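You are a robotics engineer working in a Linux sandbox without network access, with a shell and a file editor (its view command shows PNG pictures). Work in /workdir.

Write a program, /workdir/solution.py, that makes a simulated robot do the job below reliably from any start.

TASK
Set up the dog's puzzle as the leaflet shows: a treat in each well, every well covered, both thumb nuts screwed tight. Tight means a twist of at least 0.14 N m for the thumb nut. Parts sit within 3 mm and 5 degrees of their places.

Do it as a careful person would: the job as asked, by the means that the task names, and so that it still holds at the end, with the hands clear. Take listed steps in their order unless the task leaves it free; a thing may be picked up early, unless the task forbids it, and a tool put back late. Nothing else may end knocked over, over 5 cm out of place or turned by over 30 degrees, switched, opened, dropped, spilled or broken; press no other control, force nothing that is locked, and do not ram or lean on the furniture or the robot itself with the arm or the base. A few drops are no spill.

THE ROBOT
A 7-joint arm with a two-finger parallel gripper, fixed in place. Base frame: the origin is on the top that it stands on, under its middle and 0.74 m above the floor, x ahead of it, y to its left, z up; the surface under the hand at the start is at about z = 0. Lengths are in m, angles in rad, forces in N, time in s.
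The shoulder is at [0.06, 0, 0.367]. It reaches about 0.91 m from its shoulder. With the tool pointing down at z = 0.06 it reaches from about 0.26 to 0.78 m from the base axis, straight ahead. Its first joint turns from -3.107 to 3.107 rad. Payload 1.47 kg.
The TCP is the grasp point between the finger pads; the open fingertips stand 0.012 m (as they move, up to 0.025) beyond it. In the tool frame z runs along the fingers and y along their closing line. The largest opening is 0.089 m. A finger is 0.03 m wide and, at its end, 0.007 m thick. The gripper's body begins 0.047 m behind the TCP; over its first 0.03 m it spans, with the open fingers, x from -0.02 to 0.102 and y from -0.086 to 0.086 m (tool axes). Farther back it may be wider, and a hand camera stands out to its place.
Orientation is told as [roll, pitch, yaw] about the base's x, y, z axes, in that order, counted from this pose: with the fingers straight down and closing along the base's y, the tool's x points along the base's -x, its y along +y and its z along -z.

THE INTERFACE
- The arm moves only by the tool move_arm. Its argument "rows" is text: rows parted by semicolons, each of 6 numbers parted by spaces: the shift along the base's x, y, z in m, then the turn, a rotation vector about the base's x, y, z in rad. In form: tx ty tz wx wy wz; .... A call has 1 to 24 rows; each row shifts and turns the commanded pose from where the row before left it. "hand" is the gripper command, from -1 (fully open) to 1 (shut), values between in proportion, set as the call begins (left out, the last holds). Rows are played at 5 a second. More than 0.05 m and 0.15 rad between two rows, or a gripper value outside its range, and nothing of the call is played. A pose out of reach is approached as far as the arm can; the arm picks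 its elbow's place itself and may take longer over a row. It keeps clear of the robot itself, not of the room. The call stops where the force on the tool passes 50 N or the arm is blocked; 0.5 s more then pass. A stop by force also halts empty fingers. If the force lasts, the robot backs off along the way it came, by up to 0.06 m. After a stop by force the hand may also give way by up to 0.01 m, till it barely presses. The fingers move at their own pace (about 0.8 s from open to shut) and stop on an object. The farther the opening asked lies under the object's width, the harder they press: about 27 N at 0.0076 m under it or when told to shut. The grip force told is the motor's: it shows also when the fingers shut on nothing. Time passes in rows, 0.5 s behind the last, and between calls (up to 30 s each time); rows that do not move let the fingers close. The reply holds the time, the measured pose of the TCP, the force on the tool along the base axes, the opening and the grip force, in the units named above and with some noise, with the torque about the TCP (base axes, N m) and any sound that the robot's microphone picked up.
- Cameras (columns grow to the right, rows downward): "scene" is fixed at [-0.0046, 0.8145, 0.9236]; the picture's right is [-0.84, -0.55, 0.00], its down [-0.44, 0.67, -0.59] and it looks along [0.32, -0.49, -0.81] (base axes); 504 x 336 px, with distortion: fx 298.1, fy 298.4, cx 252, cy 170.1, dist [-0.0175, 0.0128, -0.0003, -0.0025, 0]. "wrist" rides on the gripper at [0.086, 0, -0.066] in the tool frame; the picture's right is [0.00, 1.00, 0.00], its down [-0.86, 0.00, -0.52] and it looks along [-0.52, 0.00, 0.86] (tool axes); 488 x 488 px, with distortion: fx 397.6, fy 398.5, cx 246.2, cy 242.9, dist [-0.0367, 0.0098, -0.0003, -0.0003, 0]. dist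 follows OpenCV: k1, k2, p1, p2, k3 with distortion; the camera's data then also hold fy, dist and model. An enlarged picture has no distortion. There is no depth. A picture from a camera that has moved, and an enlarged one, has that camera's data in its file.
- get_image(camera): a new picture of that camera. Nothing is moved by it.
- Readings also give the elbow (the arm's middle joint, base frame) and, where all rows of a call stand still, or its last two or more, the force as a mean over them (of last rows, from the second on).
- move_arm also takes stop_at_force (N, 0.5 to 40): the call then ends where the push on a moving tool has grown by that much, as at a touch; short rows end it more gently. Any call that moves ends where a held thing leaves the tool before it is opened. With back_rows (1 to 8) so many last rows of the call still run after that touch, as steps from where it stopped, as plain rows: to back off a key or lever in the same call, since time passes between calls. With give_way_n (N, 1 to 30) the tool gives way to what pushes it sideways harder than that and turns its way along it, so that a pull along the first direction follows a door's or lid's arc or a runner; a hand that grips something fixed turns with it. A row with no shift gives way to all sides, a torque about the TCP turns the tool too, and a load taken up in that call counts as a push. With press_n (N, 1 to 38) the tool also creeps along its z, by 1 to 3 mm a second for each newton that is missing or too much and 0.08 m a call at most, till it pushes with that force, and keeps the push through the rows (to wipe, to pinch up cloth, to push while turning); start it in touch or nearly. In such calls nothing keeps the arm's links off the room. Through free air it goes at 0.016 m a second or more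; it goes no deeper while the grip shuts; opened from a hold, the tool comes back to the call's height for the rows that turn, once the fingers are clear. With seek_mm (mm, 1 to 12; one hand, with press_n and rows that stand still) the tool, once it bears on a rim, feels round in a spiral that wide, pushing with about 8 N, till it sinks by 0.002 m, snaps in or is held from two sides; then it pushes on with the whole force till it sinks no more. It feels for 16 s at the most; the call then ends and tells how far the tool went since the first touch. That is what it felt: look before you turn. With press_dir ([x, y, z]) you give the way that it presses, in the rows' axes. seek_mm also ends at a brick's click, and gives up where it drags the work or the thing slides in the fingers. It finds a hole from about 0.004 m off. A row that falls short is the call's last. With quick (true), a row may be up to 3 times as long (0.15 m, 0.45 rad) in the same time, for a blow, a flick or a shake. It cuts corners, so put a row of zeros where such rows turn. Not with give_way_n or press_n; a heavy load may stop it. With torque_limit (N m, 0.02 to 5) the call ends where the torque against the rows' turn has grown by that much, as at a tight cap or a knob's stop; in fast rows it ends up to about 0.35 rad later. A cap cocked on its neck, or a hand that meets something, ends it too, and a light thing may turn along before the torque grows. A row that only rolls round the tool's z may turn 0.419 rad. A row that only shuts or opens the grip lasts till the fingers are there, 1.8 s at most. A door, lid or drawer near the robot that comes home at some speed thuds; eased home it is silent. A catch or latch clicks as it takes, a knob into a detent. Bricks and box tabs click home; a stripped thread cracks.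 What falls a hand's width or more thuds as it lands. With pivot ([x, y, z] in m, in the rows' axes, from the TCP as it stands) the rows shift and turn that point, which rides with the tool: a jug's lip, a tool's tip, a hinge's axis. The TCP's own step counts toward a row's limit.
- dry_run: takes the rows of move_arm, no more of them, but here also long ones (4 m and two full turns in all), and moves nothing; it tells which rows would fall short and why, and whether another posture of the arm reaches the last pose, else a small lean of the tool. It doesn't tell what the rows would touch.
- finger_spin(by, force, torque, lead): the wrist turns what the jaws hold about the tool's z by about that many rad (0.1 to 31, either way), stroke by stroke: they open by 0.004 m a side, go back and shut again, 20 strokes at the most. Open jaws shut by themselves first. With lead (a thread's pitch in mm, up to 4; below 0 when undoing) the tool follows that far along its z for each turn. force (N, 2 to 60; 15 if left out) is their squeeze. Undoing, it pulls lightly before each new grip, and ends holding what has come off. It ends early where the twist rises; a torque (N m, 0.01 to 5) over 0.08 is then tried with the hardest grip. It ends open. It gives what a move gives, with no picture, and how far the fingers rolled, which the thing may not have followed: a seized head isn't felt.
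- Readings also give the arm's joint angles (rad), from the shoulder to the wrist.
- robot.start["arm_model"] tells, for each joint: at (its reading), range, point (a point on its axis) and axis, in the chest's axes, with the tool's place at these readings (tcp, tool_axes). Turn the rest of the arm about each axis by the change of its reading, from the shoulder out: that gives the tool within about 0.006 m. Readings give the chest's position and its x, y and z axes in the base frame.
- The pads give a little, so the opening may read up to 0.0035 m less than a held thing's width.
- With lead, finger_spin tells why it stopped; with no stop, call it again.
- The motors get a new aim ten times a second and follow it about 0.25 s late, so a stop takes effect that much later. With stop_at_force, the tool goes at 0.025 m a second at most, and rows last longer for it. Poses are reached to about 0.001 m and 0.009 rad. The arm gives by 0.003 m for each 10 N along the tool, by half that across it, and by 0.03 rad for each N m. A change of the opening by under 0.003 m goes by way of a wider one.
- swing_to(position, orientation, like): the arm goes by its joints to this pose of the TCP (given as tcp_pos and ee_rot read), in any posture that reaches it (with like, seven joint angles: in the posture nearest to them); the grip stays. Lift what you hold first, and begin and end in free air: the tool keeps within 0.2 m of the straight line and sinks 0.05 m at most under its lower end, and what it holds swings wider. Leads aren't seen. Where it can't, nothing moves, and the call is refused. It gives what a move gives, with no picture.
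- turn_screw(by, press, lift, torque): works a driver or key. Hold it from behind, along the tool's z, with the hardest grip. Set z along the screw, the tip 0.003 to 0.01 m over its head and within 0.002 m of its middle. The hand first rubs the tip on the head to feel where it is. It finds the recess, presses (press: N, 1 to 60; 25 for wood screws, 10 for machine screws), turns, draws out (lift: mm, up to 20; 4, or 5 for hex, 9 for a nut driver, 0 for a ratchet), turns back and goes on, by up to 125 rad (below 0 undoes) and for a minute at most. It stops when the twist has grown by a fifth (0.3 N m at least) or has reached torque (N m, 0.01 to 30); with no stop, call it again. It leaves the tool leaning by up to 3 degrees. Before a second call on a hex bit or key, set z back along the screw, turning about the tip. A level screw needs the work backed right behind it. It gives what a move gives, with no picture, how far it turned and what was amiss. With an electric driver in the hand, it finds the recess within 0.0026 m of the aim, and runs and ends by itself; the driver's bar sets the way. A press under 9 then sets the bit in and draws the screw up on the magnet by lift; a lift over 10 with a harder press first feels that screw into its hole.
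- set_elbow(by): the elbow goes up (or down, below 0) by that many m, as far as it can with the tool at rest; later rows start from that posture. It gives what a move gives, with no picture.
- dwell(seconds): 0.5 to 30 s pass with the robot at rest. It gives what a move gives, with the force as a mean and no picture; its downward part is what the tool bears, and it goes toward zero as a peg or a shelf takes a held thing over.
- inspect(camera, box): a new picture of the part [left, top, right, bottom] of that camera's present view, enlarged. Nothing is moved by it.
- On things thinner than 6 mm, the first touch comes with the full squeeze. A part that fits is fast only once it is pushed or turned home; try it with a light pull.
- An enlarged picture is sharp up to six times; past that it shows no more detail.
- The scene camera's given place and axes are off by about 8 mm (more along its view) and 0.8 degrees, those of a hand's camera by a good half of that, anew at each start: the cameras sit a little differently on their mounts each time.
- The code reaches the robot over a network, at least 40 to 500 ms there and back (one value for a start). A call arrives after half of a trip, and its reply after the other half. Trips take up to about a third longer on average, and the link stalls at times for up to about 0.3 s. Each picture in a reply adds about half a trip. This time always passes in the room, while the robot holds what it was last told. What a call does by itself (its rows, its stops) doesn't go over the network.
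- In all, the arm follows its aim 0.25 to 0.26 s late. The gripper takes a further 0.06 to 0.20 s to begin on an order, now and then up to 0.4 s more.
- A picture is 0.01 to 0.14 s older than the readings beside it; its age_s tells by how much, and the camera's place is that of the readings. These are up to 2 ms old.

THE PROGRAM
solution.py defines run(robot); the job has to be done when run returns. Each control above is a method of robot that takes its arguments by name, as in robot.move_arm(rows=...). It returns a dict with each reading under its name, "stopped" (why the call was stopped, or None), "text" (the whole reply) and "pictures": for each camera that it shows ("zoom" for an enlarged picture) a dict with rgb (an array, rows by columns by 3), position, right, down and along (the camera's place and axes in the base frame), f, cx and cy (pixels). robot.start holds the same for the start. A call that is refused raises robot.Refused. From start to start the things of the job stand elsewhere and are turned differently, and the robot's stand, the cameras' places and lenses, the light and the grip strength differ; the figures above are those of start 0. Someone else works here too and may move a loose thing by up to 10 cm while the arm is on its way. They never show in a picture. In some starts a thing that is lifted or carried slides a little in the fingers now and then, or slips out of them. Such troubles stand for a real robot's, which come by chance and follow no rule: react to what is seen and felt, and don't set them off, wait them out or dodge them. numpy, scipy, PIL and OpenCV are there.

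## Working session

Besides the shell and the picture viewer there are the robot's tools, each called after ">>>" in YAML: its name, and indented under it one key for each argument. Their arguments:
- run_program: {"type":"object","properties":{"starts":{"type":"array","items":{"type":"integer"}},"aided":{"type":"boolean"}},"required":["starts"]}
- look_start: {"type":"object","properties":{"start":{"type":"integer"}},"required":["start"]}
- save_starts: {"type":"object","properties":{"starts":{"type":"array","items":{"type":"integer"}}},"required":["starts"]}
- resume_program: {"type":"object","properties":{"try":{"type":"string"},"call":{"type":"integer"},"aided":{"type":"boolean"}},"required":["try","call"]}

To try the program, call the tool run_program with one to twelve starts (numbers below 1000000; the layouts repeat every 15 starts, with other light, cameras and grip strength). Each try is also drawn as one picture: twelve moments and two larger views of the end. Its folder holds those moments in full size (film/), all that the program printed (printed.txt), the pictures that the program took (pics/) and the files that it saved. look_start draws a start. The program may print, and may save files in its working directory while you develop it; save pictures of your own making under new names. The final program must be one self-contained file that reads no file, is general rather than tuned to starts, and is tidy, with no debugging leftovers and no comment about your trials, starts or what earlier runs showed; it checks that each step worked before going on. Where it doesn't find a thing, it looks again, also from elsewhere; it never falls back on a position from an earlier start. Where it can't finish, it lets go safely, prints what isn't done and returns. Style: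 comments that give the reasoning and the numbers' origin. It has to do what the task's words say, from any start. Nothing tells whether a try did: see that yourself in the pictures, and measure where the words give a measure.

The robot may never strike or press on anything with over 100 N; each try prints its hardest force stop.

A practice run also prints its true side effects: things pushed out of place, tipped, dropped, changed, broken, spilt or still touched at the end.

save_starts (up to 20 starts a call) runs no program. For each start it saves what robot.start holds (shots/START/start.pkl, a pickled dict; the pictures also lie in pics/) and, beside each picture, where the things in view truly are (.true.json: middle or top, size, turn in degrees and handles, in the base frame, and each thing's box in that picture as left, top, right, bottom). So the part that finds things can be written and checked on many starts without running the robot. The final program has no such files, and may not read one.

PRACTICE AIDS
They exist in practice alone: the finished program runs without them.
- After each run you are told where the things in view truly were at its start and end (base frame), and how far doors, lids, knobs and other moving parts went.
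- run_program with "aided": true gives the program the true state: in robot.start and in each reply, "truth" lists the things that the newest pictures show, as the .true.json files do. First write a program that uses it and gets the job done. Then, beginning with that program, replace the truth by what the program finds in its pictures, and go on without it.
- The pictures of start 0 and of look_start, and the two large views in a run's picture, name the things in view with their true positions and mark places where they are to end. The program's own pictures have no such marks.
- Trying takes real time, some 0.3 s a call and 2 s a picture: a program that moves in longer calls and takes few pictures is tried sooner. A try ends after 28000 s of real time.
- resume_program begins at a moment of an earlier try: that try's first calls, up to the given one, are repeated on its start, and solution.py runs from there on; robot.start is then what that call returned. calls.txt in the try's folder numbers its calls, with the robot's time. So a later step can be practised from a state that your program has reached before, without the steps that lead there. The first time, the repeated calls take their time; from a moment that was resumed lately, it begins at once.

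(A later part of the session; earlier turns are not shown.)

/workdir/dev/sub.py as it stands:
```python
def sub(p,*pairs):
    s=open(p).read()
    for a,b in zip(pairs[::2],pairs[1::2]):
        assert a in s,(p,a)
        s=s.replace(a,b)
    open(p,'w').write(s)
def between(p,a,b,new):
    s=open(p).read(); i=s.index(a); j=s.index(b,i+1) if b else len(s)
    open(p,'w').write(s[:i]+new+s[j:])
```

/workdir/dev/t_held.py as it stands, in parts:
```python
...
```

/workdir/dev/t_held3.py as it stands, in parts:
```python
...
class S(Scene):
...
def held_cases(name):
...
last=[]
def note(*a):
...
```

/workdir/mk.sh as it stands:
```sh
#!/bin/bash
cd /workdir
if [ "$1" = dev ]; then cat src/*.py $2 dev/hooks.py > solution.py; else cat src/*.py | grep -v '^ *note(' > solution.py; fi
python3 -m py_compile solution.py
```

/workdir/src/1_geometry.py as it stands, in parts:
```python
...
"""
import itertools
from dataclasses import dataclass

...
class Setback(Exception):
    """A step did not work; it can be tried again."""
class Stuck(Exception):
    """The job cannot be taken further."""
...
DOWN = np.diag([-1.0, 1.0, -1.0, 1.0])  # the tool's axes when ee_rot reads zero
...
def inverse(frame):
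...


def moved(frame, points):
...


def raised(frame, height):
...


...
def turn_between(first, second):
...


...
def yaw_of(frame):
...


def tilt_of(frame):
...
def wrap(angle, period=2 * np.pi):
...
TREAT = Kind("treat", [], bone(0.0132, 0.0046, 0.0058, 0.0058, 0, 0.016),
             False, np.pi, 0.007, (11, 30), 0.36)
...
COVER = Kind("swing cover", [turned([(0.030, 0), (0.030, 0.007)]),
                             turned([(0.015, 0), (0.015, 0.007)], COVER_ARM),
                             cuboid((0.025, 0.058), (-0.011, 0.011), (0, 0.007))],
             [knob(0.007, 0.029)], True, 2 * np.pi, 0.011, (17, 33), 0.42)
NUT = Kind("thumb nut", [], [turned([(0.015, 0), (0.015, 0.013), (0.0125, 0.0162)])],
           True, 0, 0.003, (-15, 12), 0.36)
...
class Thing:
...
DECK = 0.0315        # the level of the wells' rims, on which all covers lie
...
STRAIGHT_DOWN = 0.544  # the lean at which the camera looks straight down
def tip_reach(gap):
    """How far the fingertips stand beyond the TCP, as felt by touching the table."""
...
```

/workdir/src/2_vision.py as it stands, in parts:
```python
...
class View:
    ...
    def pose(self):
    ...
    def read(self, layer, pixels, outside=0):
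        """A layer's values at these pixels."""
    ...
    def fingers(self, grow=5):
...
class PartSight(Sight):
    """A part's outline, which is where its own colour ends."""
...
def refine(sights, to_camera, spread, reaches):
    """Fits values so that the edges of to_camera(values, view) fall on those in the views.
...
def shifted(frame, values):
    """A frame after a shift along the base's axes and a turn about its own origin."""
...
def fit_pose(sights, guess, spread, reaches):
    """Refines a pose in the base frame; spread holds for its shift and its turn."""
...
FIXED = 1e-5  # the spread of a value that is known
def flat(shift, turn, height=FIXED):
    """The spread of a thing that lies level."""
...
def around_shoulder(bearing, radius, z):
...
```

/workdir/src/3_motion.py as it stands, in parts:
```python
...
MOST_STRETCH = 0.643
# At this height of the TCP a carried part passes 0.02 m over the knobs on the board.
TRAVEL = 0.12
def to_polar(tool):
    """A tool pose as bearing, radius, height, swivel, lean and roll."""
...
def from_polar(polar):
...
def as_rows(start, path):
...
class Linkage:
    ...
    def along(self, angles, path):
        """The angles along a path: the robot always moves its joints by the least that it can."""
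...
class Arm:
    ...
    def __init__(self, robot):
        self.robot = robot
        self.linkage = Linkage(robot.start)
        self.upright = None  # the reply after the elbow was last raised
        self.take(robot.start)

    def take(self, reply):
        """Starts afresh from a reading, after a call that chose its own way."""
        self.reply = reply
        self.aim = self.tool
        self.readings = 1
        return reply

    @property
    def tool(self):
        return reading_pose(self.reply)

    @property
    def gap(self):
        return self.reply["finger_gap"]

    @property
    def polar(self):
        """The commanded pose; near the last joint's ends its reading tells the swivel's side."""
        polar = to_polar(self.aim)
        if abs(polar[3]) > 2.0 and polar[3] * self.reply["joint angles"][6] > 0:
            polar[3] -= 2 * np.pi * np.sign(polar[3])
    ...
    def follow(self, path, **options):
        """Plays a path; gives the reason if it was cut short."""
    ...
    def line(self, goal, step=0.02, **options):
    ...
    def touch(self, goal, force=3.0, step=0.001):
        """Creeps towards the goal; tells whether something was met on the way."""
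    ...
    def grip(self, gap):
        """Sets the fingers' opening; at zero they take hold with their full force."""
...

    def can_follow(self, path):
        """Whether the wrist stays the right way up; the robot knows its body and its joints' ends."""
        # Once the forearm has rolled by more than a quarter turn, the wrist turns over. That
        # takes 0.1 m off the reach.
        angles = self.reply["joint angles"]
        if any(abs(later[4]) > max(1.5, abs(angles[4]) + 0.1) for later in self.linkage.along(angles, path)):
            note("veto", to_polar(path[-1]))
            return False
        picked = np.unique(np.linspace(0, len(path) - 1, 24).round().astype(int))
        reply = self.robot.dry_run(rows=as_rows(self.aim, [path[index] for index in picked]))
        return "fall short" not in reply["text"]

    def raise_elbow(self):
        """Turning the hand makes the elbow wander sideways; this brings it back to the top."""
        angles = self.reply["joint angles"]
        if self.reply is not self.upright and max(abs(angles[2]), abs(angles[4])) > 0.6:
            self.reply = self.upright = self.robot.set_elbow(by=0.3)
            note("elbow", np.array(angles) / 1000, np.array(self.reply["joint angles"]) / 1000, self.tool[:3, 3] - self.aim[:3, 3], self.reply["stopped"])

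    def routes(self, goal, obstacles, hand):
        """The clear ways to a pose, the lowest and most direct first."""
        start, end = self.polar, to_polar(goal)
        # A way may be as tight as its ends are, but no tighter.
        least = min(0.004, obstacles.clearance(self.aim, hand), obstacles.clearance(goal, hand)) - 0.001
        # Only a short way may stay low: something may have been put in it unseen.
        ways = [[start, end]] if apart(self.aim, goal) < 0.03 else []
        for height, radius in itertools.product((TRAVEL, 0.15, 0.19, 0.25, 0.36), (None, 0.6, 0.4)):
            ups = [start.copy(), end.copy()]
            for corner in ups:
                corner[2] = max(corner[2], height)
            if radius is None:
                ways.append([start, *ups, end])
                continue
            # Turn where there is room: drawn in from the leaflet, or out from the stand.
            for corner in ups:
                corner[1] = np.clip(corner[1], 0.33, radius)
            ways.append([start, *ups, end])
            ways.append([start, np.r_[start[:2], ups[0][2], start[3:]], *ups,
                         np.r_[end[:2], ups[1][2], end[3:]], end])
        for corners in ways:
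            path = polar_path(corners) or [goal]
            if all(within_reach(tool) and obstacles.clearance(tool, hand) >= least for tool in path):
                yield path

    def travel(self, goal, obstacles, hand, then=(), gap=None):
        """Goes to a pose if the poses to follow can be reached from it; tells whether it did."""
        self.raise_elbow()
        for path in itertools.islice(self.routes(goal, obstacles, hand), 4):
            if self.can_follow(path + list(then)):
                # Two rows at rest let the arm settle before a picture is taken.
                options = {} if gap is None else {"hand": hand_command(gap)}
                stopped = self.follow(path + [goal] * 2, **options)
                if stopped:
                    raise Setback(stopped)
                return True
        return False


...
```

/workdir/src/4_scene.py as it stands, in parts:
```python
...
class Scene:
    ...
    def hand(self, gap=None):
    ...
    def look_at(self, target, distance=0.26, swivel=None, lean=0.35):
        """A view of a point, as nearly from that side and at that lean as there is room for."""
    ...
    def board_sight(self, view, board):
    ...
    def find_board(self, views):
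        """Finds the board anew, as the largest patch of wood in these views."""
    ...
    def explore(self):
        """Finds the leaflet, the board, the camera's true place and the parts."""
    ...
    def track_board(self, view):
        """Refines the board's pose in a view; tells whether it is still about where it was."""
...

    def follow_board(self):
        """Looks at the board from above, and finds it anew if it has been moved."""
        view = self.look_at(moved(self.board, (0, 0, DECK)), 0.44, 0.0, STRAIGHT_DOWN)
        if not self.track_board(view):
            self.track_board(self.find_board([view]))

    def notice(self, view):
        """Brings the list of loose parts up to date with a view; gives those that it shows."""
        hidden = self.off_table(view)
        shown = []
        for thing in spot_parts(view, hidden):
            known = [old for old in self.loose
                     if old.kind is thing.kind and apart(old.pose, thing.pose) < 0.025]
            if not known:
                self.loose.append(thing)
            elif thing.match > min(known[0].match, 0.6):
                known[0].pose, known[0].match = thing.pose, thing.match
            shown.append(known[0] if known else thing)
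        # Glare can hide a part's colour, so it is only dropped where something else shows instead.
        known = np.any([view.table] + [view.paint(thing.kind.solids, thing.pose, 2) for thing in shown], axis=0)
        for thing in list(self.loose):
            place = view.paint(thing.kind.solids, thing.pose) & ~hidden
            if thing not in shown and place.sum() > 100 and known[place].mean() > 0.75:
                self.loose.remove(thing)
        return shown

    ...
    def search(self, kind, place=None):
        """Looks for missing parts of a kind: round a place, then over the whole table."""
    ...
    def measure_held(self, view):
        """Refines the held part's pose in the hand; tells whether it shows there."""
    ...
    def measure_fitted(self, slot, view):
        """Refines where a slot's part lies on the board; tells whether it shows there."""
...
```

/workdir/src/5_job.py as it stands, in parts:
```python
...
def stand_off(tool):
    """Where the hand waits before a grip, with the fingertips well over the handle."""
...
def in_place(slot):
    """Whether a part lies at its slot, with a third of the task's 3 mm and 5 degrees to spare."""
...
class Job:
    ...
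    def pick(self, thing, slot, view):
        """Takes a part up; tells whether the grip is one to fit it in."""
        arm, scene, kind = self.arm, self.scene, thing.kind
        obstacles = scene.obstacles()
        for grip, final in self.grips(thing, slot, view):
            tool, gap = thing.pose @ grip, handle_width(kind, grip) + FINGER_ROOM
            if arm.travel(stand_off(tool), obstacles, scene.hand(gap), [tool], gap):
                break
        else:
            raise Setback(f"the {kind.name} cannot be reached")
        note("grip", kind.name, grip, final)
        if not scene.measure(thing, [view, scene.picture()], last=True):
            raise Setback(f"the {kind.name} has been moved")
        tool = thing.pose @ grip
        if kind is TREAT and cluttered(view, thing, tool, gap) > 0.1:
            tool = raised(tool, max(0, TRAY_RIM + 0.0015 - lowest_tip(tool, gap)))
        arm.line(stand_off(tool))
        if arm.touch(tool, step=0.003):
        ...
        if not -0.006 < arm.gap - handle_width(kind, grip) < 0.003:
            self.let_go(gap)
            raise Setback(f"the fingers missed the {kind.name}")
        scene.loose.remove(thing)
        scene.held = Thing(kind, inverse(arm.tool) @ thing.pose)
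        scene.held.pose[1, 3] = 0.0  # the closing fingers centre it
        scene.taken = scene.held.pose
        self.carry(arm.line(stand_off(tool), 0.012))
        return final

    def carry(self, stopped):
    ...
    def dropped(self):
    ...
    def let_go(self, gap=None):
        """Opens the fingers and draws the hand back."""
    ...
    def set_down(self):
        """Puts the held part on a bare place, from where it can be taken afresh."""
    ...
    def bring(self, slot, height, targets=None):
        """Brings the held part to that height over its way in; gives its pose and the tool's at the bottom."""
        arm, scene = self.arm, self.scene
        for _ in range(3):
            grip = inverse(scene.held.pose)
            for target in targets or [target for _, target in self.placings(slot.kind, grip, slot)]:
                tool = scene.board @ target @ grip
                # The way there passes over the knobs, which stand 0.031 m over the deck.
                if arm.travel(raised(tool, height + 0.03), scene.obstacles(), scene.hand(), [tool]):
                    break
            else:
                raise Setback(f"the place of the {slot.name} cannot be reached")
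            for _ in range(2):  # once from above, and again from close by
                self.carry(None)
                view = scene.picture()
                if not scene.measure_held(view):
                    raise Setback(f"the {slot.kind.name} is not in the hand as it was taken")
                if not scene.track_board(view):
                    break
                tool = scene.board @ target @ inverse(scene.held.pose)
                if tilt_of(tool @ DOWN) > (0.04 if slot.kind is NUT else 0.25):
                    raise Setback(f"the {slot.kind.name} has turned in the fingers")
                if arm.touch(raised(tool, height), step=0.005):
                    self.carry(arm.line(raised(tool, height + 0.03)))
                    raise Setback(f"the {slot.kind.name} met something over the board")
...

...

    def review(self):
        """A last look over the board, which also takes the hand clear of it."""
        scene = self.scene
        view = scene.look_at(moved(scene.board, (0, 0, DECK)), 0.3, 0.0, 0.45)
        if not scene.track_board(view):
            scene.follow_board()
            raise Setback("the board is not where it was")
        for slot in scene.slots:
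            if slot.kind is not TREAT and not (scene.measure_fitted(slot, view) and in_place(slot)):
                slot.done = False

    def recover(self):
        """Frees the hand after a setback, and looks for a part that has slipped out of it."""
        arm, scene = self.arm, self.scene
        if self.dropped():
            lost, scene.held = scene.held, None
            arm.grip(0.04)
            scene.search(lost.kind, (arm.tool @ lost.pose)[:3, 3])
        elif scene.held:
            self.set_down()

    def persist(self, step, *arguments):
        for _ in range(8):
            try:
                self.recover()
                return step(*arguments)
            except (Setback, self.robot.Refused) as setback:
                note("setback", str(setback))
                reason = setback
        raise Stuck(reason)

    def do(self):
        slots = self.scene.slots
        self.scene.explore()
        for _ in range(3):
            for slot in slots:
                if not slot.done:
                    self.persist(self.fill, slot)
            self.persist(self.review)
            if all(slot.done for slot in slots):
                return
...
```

View /workdir/my/show.png

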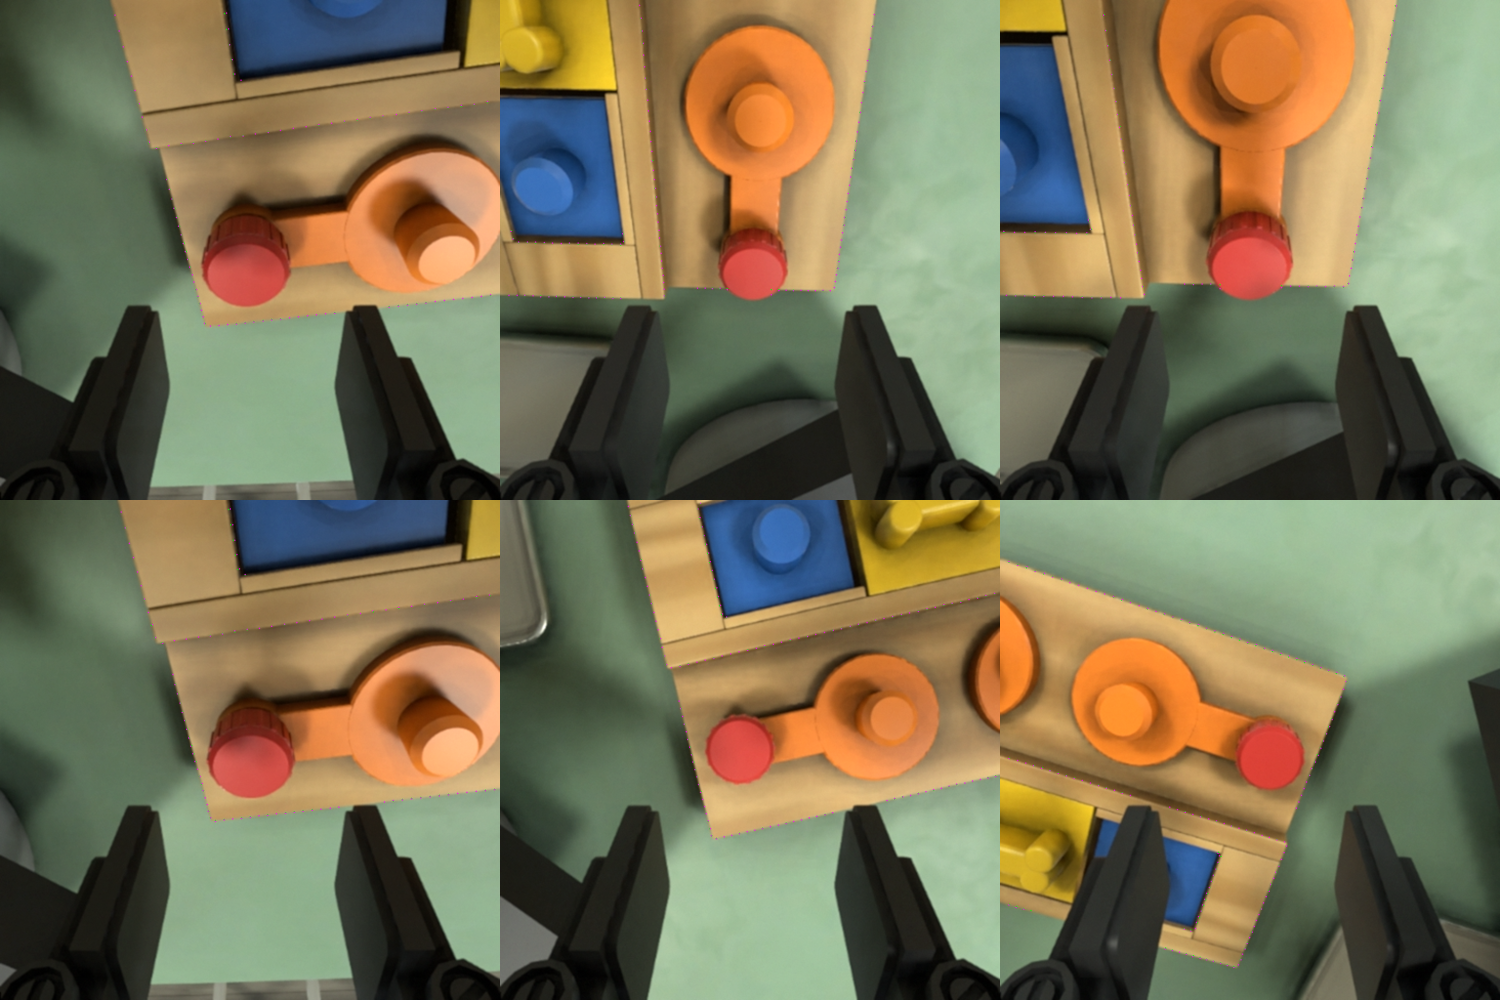

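```bash
cd /workdir && python3 - <<'EOF'
exec(open('dev/sub.py').read())
between('src/4_scene.py','    def track_board(self, view):','    def follow_board','''    def track_board(self, view):
        """Refines the board's pose in a view; tells whether it is still about where it was."""
        sights = [self.board_sight(view, self.board)]
        fits = [fit_pose(sights, self.board, flat(0.003, 0.015), (0.003, 0.0015, 0.001))]
        if fits[0][1].share < 0.9:  # it stands loose, and a few newtons shove it
            fits.append(fit_pose(sights, self.board, flat(0.01, 0.05), (0.008, 0.005, 0.003, 0.0015, 0.001)))
        board, fit = min(fits, key=lambda pair: pair[1].misfit)
        note("track", board, fit)
        if fit.share < 0.65:
            return False
        self.board = board
        return True

''')
between('src/4_scene.py','    def measure_held(self, view):','    def measure_fitted','''    def measure_held(self, view):
        """Refines the held part's pose in the hand; tells whether it shows there."""
        held = self.held
        sights = [PartSight(view, view.fingers(4), held.kind)]
        to_camera = inverse(self.camera.mount)
        turn = 0.1 if held.kind.symmetry else FIXED
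        # One view hardly tells a shift across the fingers from one along them. But a part is
        # taken to within a millimetre; after that it slides along them or swings between them.
        slid = [0.0007, 0.0005, 0.004, 0.005, 0.02, turn / 2]
        swung = [0.002, 0.0005, 0.004, 0.01, 0.15, turn]
        pads = pose((0, 0, tip_reach(view.gap) - 0.007))
        guesses = [(self.taken, slid, 0.0), (raised(self.taken, 0.007), slid, 0.1)]
        guesses += [(pads @ pose((0, 0, down), lean=swing) @ inverse(pads) @ self.taken, swung, 0.2)
                    for swing in (0, 0.2, -0.2, 0.4, -0.4, 0.6, -0.6) for down in (0, 0.007)]
        best = 0.45
        for guess, spread, handicap in guesses:
            if 1 - handicap > best:
                fit = refine(sights, lambda values, _: to_camera @ shifted(guess, values),
                             spread, (0.005, 0.0025, 0.001, 0.0006))
                if fit.share - handicap > best:
                    best, held.pose = fit.share - handicap, shifted(guess, fit.values)
                    note("held", held.kind.name, held.pose, fit, self.taken)
        return best > 0.45

''')
EOF
python3 /tmp/t.py >/dev/null 2>&1; cat > /tmp/t.py <<'EOF'
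exec(open("/workdir/dev/t_held3.py").read().rsplit("if __name__",1)[0])
import time
for name in ['023_start24']:
  for n,v,kind,taken,mid,t in held_cases(name):
    if kind is COVER and t:
        s=S(); s.camera=v.camera; s.held=Thing(kind,taken.copy()); s.taken=taken
        last.clear(); t0=time.time(); ok=s.measure_held(v)
        tc=moved(inverse(v.tool),t['centre'])
        print(name,n,ok,'prior err',1000*(moved(taken,mid)-tc),'fit err',1000*(moved(s.held.pose,mid)-tc),'tilt',t['tilt'],np.degrees(tilt_of(v.tool@s.held.pose)).round(1),[round(float(l[3].share),2) for l in last],round(time.time()-t0,1))
EOF
python3 /tmp/t.py
```

```text
023_start24 253 True prior err [ 0.2 -0.1 -0.3] fit err [ 0.1 -0.2 -0.1] tilt 0 0.6 [0.98] 0.1
023_start24 273 True prior err [ 5.1  0.2 -9.3] fit err [-1.   0.5  5.5] tilt 15 22.5 [0.7] 1.1
023_start24 277 True prior err [  5.3   1.  -10. ] fit err [-1.   1.3  4.6] tilt 15 21.3 [0.7] 1.2
023_start24 297 True prior err [ 0.4  1.4 -0.5] fit err [-0.2 -0.6 -0.4] tilt 1 0.1 [0.92] 0.1
023_start24 299 True prior err [ 0.3  2.2 -0.7] fit err [-0.5  0.3 -0.3] tilt 1 0.2 [0.91] 0.1
023_start24 317 True prior err [ 0.2 -0.3  0.4] fit err [ 0.4 -0.6  0.4] tilt 0 0.6 [1.0] 0.1
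023_start24 337 True prior err [ 0.9 -0.3  0.6] fit err [-0.2  0.1  0.1] tilt 0 0.3 [0.88] 0.1
023_start24 339 True prior err [ 1.4 -0.7 -0.1] fit err [ 0.3 -0.3 -0.6] tilt 0 0.2 [0.93] 0.1
```

```bash
cd /workdir && cat > /tmp/t.py <<'EOF'
exec(open("/workdir/dev/t_held3.py").read().rsplit("if __name__",1)[0])
ims=[]
for n,v,kind,taken,mid,t in held_cases('023_start24'):
    if n in (273,277):
        tc=moved(inverse(v.tool),t['centre']); print(t,1000*taken[:3,3],np.degrees(yaw_of(DOWN@taken)))
        sights=[PartSight(v,v.fingers(4),kind)]; T=inverse(v.camera.mount); pads=pose((0,0,tip_reach(v.gap)-0.007))
        for swing in (0,0.1,0.2,0.3,0.4,-0.1,-0.2,-0.3,-0.4):
          for sp in ([0.002,0.0005,0.004,0.01,0.15,0.1],[0.004,0.002,0.006,0.15,0.15,0.15]):
            g=pads@pose(lean=swing)@inverse(pads)@taken
            f=refine(sights,lambda x,_:T@shifted(g,x),sp,(0.008,0.005,0.0025,0.001,0.0006)); P=shifted(g,f.values)
            if f.share>0.5: print(n,swing,round(f.share,2),1000*(moved(P,mid)-tc),np.degrees(turn_between(taken,P)),1000*(P[:3,3]-taken[:3,3]))
EOF
python3 /tmp/t.py
```

```text
{'name': 'swing cover', 'centre': [0.354, -0.329, 0.088], 'size': [0.11, 0.06, 0.029], 'yaw': -100.0, 'tilt': 15, 'foot_top_z': [0.058, 0.117]} [-1.4  0.  36.3] 111.2567174378053
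273 0 0.99 [-0.1 -0.6  0.6] [  5.8 -12.8   6.7] [-5.2 -3.1  5.4]
273 0.1 1.0 [-0.1 -0.5  0.2] [  6.3 -12.    6.9] [-4.9 -3.1  4.9]
273 0.2 0.52 [ 1.5  0.7 -4.2] [6.8 1.  6.3] [-0.7 -1.9  2.3]
273 0.3 0.52 [ 1.5  0.9 -4.3] [7.2 1.5 6.6] [-0.4 -1.8  2.2]
273 -0.1 0.7 [-0.5 -0.1  4.8] [  0.7 -22.    4.9] [-8.4 -1.4  9.8]
273 -0.1 0.99 [-0.1 -0.7  0.7] [  5.5 -13.2   6.6] [-5.3 -3.1  5.6]
273 -0.2 0.71 [-0.5 -0.1  4.8] [  0.9 -22.2   5. ] [-8.3 -1.4  9.6]
273 -0.2 0.99 [-0.1 -0.8  0.8] [  5.2 -13.5   6.5] [-5.4 -3.1  5.7]
273 -0.3 0.69 [-0.4  0.2  5. ] [  1.1 -23.2   4.9] [-8.4 -1.2  9.5]
273 -0.3 0.99 [-0.1 -0.8  1. ] [  4.9 -13.8   6.4] [-5.6 -3.1  6. ]
273 -0.4 0.67 [-0.3  0.4  5.1] [  1.2 -23.7   4.9] [-8.4 -1.   9.5]
273 -0.4 1.0 [-0.2 -0.9  1.2] [  4.5 -14.4   6.2] [-5.8 -3.1  6.3]
{'name': 'swing cover', 'centre': [0.099, -0.433, 0.054], 'size': [0.11, 0.06, 0.029], 'yaw': 22.0, 'tilt': 15, 'foot_top_z': [0.025, 0.084]} [-1.4  0.  36.3] 111.2567174378053
277 0 1.0 [-0.   0.2 -0.1] [  5.3 -13.1   6.5] [-5.3 -3.   5.5]
277 0.1 1.0 [-0.   0.3 -0.3] [  5.8 -12.6   6.8] [-5.1 -3.   5.2]
277 0.2 1.0 [-0.   0.4 -0.4] [  6.1 -12.2   6.9] [-5. -3.  5.]
277 0.3 0.83 [ 0.2  1.9 -2.1] [10.3 -7.7  8.9] [-2.7 -2.5  2.3]
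277 -0.1 1.0 [-0.   0.1 -0. ] [  5.1 -13.3   6.4] [-5.5 -3.   5.7]
277 -0.2 0.75 [-0.5  0.7  3.9] [  0.9 -21.    5.1] [-8.2 -1.4  9.7]
277 -0.2 1.0 [-0.   0.   0.1] [  4.8 -13.7   6.3] [-5.6 -3.   5.8]
277 -0.3 0.74 [-0.6  0.9  4. ] [  1.1 -21.    5.1] [-8.3 -1.3  9.7]
277 -0.3 1.0 [ 0.  -0.   0.2] [  4.6 -13.8   6.2] [-5.6 -3.1  5.9]
277 -0.4 0.68 [-0.4  1.2  4.3] [  1.3 -22.4   5.1] [-8.4 -1.   9.6]
277 -0.4 1.0 [-0.  -0.   0.3] [  4.6 -14.    6.2] [-5.7 -3.   6.1]
```

```bash
cd /workdir && python3 - <<'EOF'
exec(open('dev/sub.py').read())
sub('src/4_scene.py','''        swung = [0.002, 0.0005, 0.004, 0.01, 0.15, turn]
''','''        swung = [0.004, 0.002, 0.006, 0.15, 0.15, 1.5 * turn]
''','''        guesses += [(pads @ pose((0, 0, down), lean=swing) @ inverse(pads) @ self.taken, swung, 0.2)
                    for swing in (0, 0.2, -0.2, 0.4, -0.4, 0.6, -0.6) for down in (0, 0.007)]
''','''        guesses += [(pads @ pose(lean=swing) @ inverse(pads) @ self.taken, swung, 0.2)
                    for swing in (0, 0.25, -0.25, 0.5, -0.5)]
''','''                             spread, (0.005, 0.0025, 0.001, 0.0006))
                if fit.share - handicap''','''                             spread, (0.008, 0.005, 0.0025, 0.001, 0.0006)[spread is slid:])
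                if fit.share - handicap''','''            if 1 - handicap > best:
''','''            if 0.95 - handicap > best:
''')

sub('src/3_motion.py','''    def routes(self, goal''','''    def unwind(self, obstacles, hand):
        """Gives the arm an upright posture again, high over the table where the hand may swing."""
        bearing, _, _, swivel, _, _ = self.polar
        for path in self.routes(from_polar([bearing, 0.38, 0.44, swivel, 0, 0]), obstacles, hand):
            self.follow(path)
            break
        if self.tool[2, 3] < 0.38:  # a swing may sink by 0.05 m, and the leaflet is 0.27 m high
            raise Setback("the arm cannot rise")
        yaw = bearing + np.pi + np.clip(swivel, -1, 1)
        self.take(self.robot.swing_to(position=around_shoulder(bearing, 0.38, 0.44).tolist(),
                                      orientation=[0, 0, wrap(yaw)], like=[bearing, 0, 0, 1.7, 0, 1.4, 0]))
        note("unwound", np.array(self.reply["joint angles"]) / 1000, self.tool[:3, 3], self.reply["stopped"])

    def routes(self, goal''','''        self.raise_elbow()
        for path in itertools.islice''','''        if abs(self.reply["joint angles"][4]) > MOST_ROLL:
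            self.unwind(obstacles, hand)
        self.raise_elbow()
        for path in itertools.islice''','''        # Once the forearm has rolled by more than a quarter turn, the wrist turns over. That
        # takes 0.1 m off the reach.
        angles = self.reply["joint angles"]
        if any(abs(later[4]) > max(1.5, abs(angles[4]) + 0.1) for later in self.linkage.along(angles, path)):
''','''        postures = self.linkage.along(self.reply["joint angles"], path)
        if not daring and any(abs(angles[4]) > MOST_ROLL for angles in postures):
''','''    def can_follow(self, path):''','''    def can_follow(self, path, daring=False):''','''# At this height of the TCP''','''# Once the forearm has rolled by a quarter turn the wrist turns over, which takes 0.1 m off the reach.
MOST_ROLL = 1.5
# At this height of the TCP''')
EOF
grep -n "ee_rot\|orientation" src/*.py
```

```text
src/1_geometry.py:36:DOWN = np.diag([-1.0, 1.0, -1.0, 1.0])  # the tool's axes when ee_rot reads zero
src/2_vision.py:27:    roll, pitch, yaw = reply["ee_rot"]
src/3_motion.py:261:                                      orientation=[0, 0, wrap(yaw)], like=[bearing, 0, 0, 1.7, 0, 1.4, 0]))
```

```bash
cd /workdir && python3 - <<'EOF'
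exec(open('dev/sub.py').read())
between('src/3_motion.py','    def can_follow(','    def raise_elbow','''    def can_follow(self, path):
        """Whether the wrist stays the right way up; the robot knows its body and its joints' ends."""
        postures = self.linkage.along(self.reply["joint angles"], path)
        if self.choosy and not self.turned_over and any(abs(angles[4]) > MOST_ROLL for angles in postures):
            note("veto", to_polar(path[-1]))
            return False
        picked = np.unique(np.linspace(0, len(path) - 1, 24).round().astype(int))
        reply = self.robot.dry_run(rows=as_rows(self.aim, [path[index] for index in picked]))
        return "fall short" not in reply["text"]

''')
sub('src/3_motion.py','''        if abs(self.reply["joint angles"][4]) > MOST_ROLL:
            self.unwind(obstacles, hand)
        self.raise_elbow()
''','''        self.raise_elbow()
        if abs(self.reply["joint angles"][4]) > MOST_ROLL - 0.3 and self.reply["grasp_force"] < 5:
            self.unwind(obstacles, hand)  # but nothing is carried that high
''','''        self.upright = None  # the reply after the elbow was last raised
''','''        self.upright = None  # the reply after the elbow was last raised
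        self.choosy = True   # whether ways on which the wrist would turn over are refused
''','''    @property
    def polar(self):''','''    @property
    def turned_over(self):
        return abs(self.reply["joint angles"][4]) > MOST_ROLL

    @property
    def polar(self):''')
sub('src/5_job.py','''            if arm.travel(stand_off(tool), obstacles, scene.hand(gap), [tool], gap):
                break
        else:
            raise Setback(f"the {kind.name} cannot be reached")''','''            if arm.travel(stand_off(tool), obstacles, scene.hand(gap), [tool, stand_off(tool)], gap):
                break
        else:
            raise Setback(f"the {kind.name} cannot be reached")''','''        return final
''','''        return final and not arm.turned_over
''','''if tilt_of(tool @ DOWN) > (0.04 if slot.kind is NUT else 0.25):''','''if tilt_of(tool @ DOWN) > {NUT: 0.04, TREAT: 0.25}.get(slot.kind, 0.08):''')
between('src/5_job.py','    def review(self):',None,'''    def review(self):
        """A look over the whole board; what is not clearly in place there is checked again."""
        scene = self.scene
        view = scene.follow_board(0.3)
        for slot in scene.slots:
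            if slot.kind is not TREAT and not (scene.measure_fitted(slot, view) and in_place(slot)):
                slot.done = False

    def recover(self):
        """Frees the hand after a setback, and looks for a part that has slipped out of it."""
        arm, scene = self.arm, self.scene
        if self.dropped():
            lost, scene.held = scene.held, None
            arm.grip(0.04)
            scene.search(lost.kind, (arm.tool @ lost.pose)[:3, 3])
        elif scene.held:
            self.set_down()

    def persist(self, step, *arguments):
        for attempt in range(8):
            self.arm.choosy = attempt < 3
            try:
                self.recover()
                return step(*arguments)
            except (Setback, self.robot.Refused) as setback:
                note("setback", str(setback))
                reason = setback
        raise Stuck(reason)

    def fill_all(self):
        for slot in self.scene.slots:
            if not slot.done:
                self.persist(self.fill, slot)

    def do(self):
        self.scene.explore()
        self.fill_all()
        self.persist(self.review)
        self.fill_all()

    def withdraw(self):
        """Leaves the hand empty and well over the table."""
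        arm = self.arm
        with contextlib.suppress(Stuck):
            self.persist(lambda: None)
        if self.scene.held:  # no bare place can be reached, so it is laid on what is below
            with contextlib.suppress(Setback):
                arm.touch(raised(arm.aim, -arm.aim[2, 3]), step=0.004)
            self.let_go()
        arm.line(raised(arm.aim, max(0, TRAVEL + 0.03 - arm.aim[2, 3])))


def run(robot):
    job = Job(robot)
    try:
        job.do()
        print("The puzzle is set up.")
    except Stuck as reason:
        print(f"Stopped: {reason}. Not done:", ", ".join(slot.name for slot in job.scene.slots if not slot.done))
    job.withdraw()
''')
sub('src/1_geometry.py','import itertools\n','import contextlib\nimport itertools\n')
between('src/4_scene.py','    def follow_board(self):','    def notice','''    def follow_board(self, distance=0.44):
        """A view of the board from above; the board is found anew if it has been moved."""
        view = self.look_at(moved(self.board, (0, 0, DECK)), distance, 0.0, STRAIGHT_DOWN)
        if not self.track_board(view):
            view = self.find_board([view])
            self.track_board(view)
        return view

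''')
EOF
./mk.sh dev && echo ok
```

```text
ok
```

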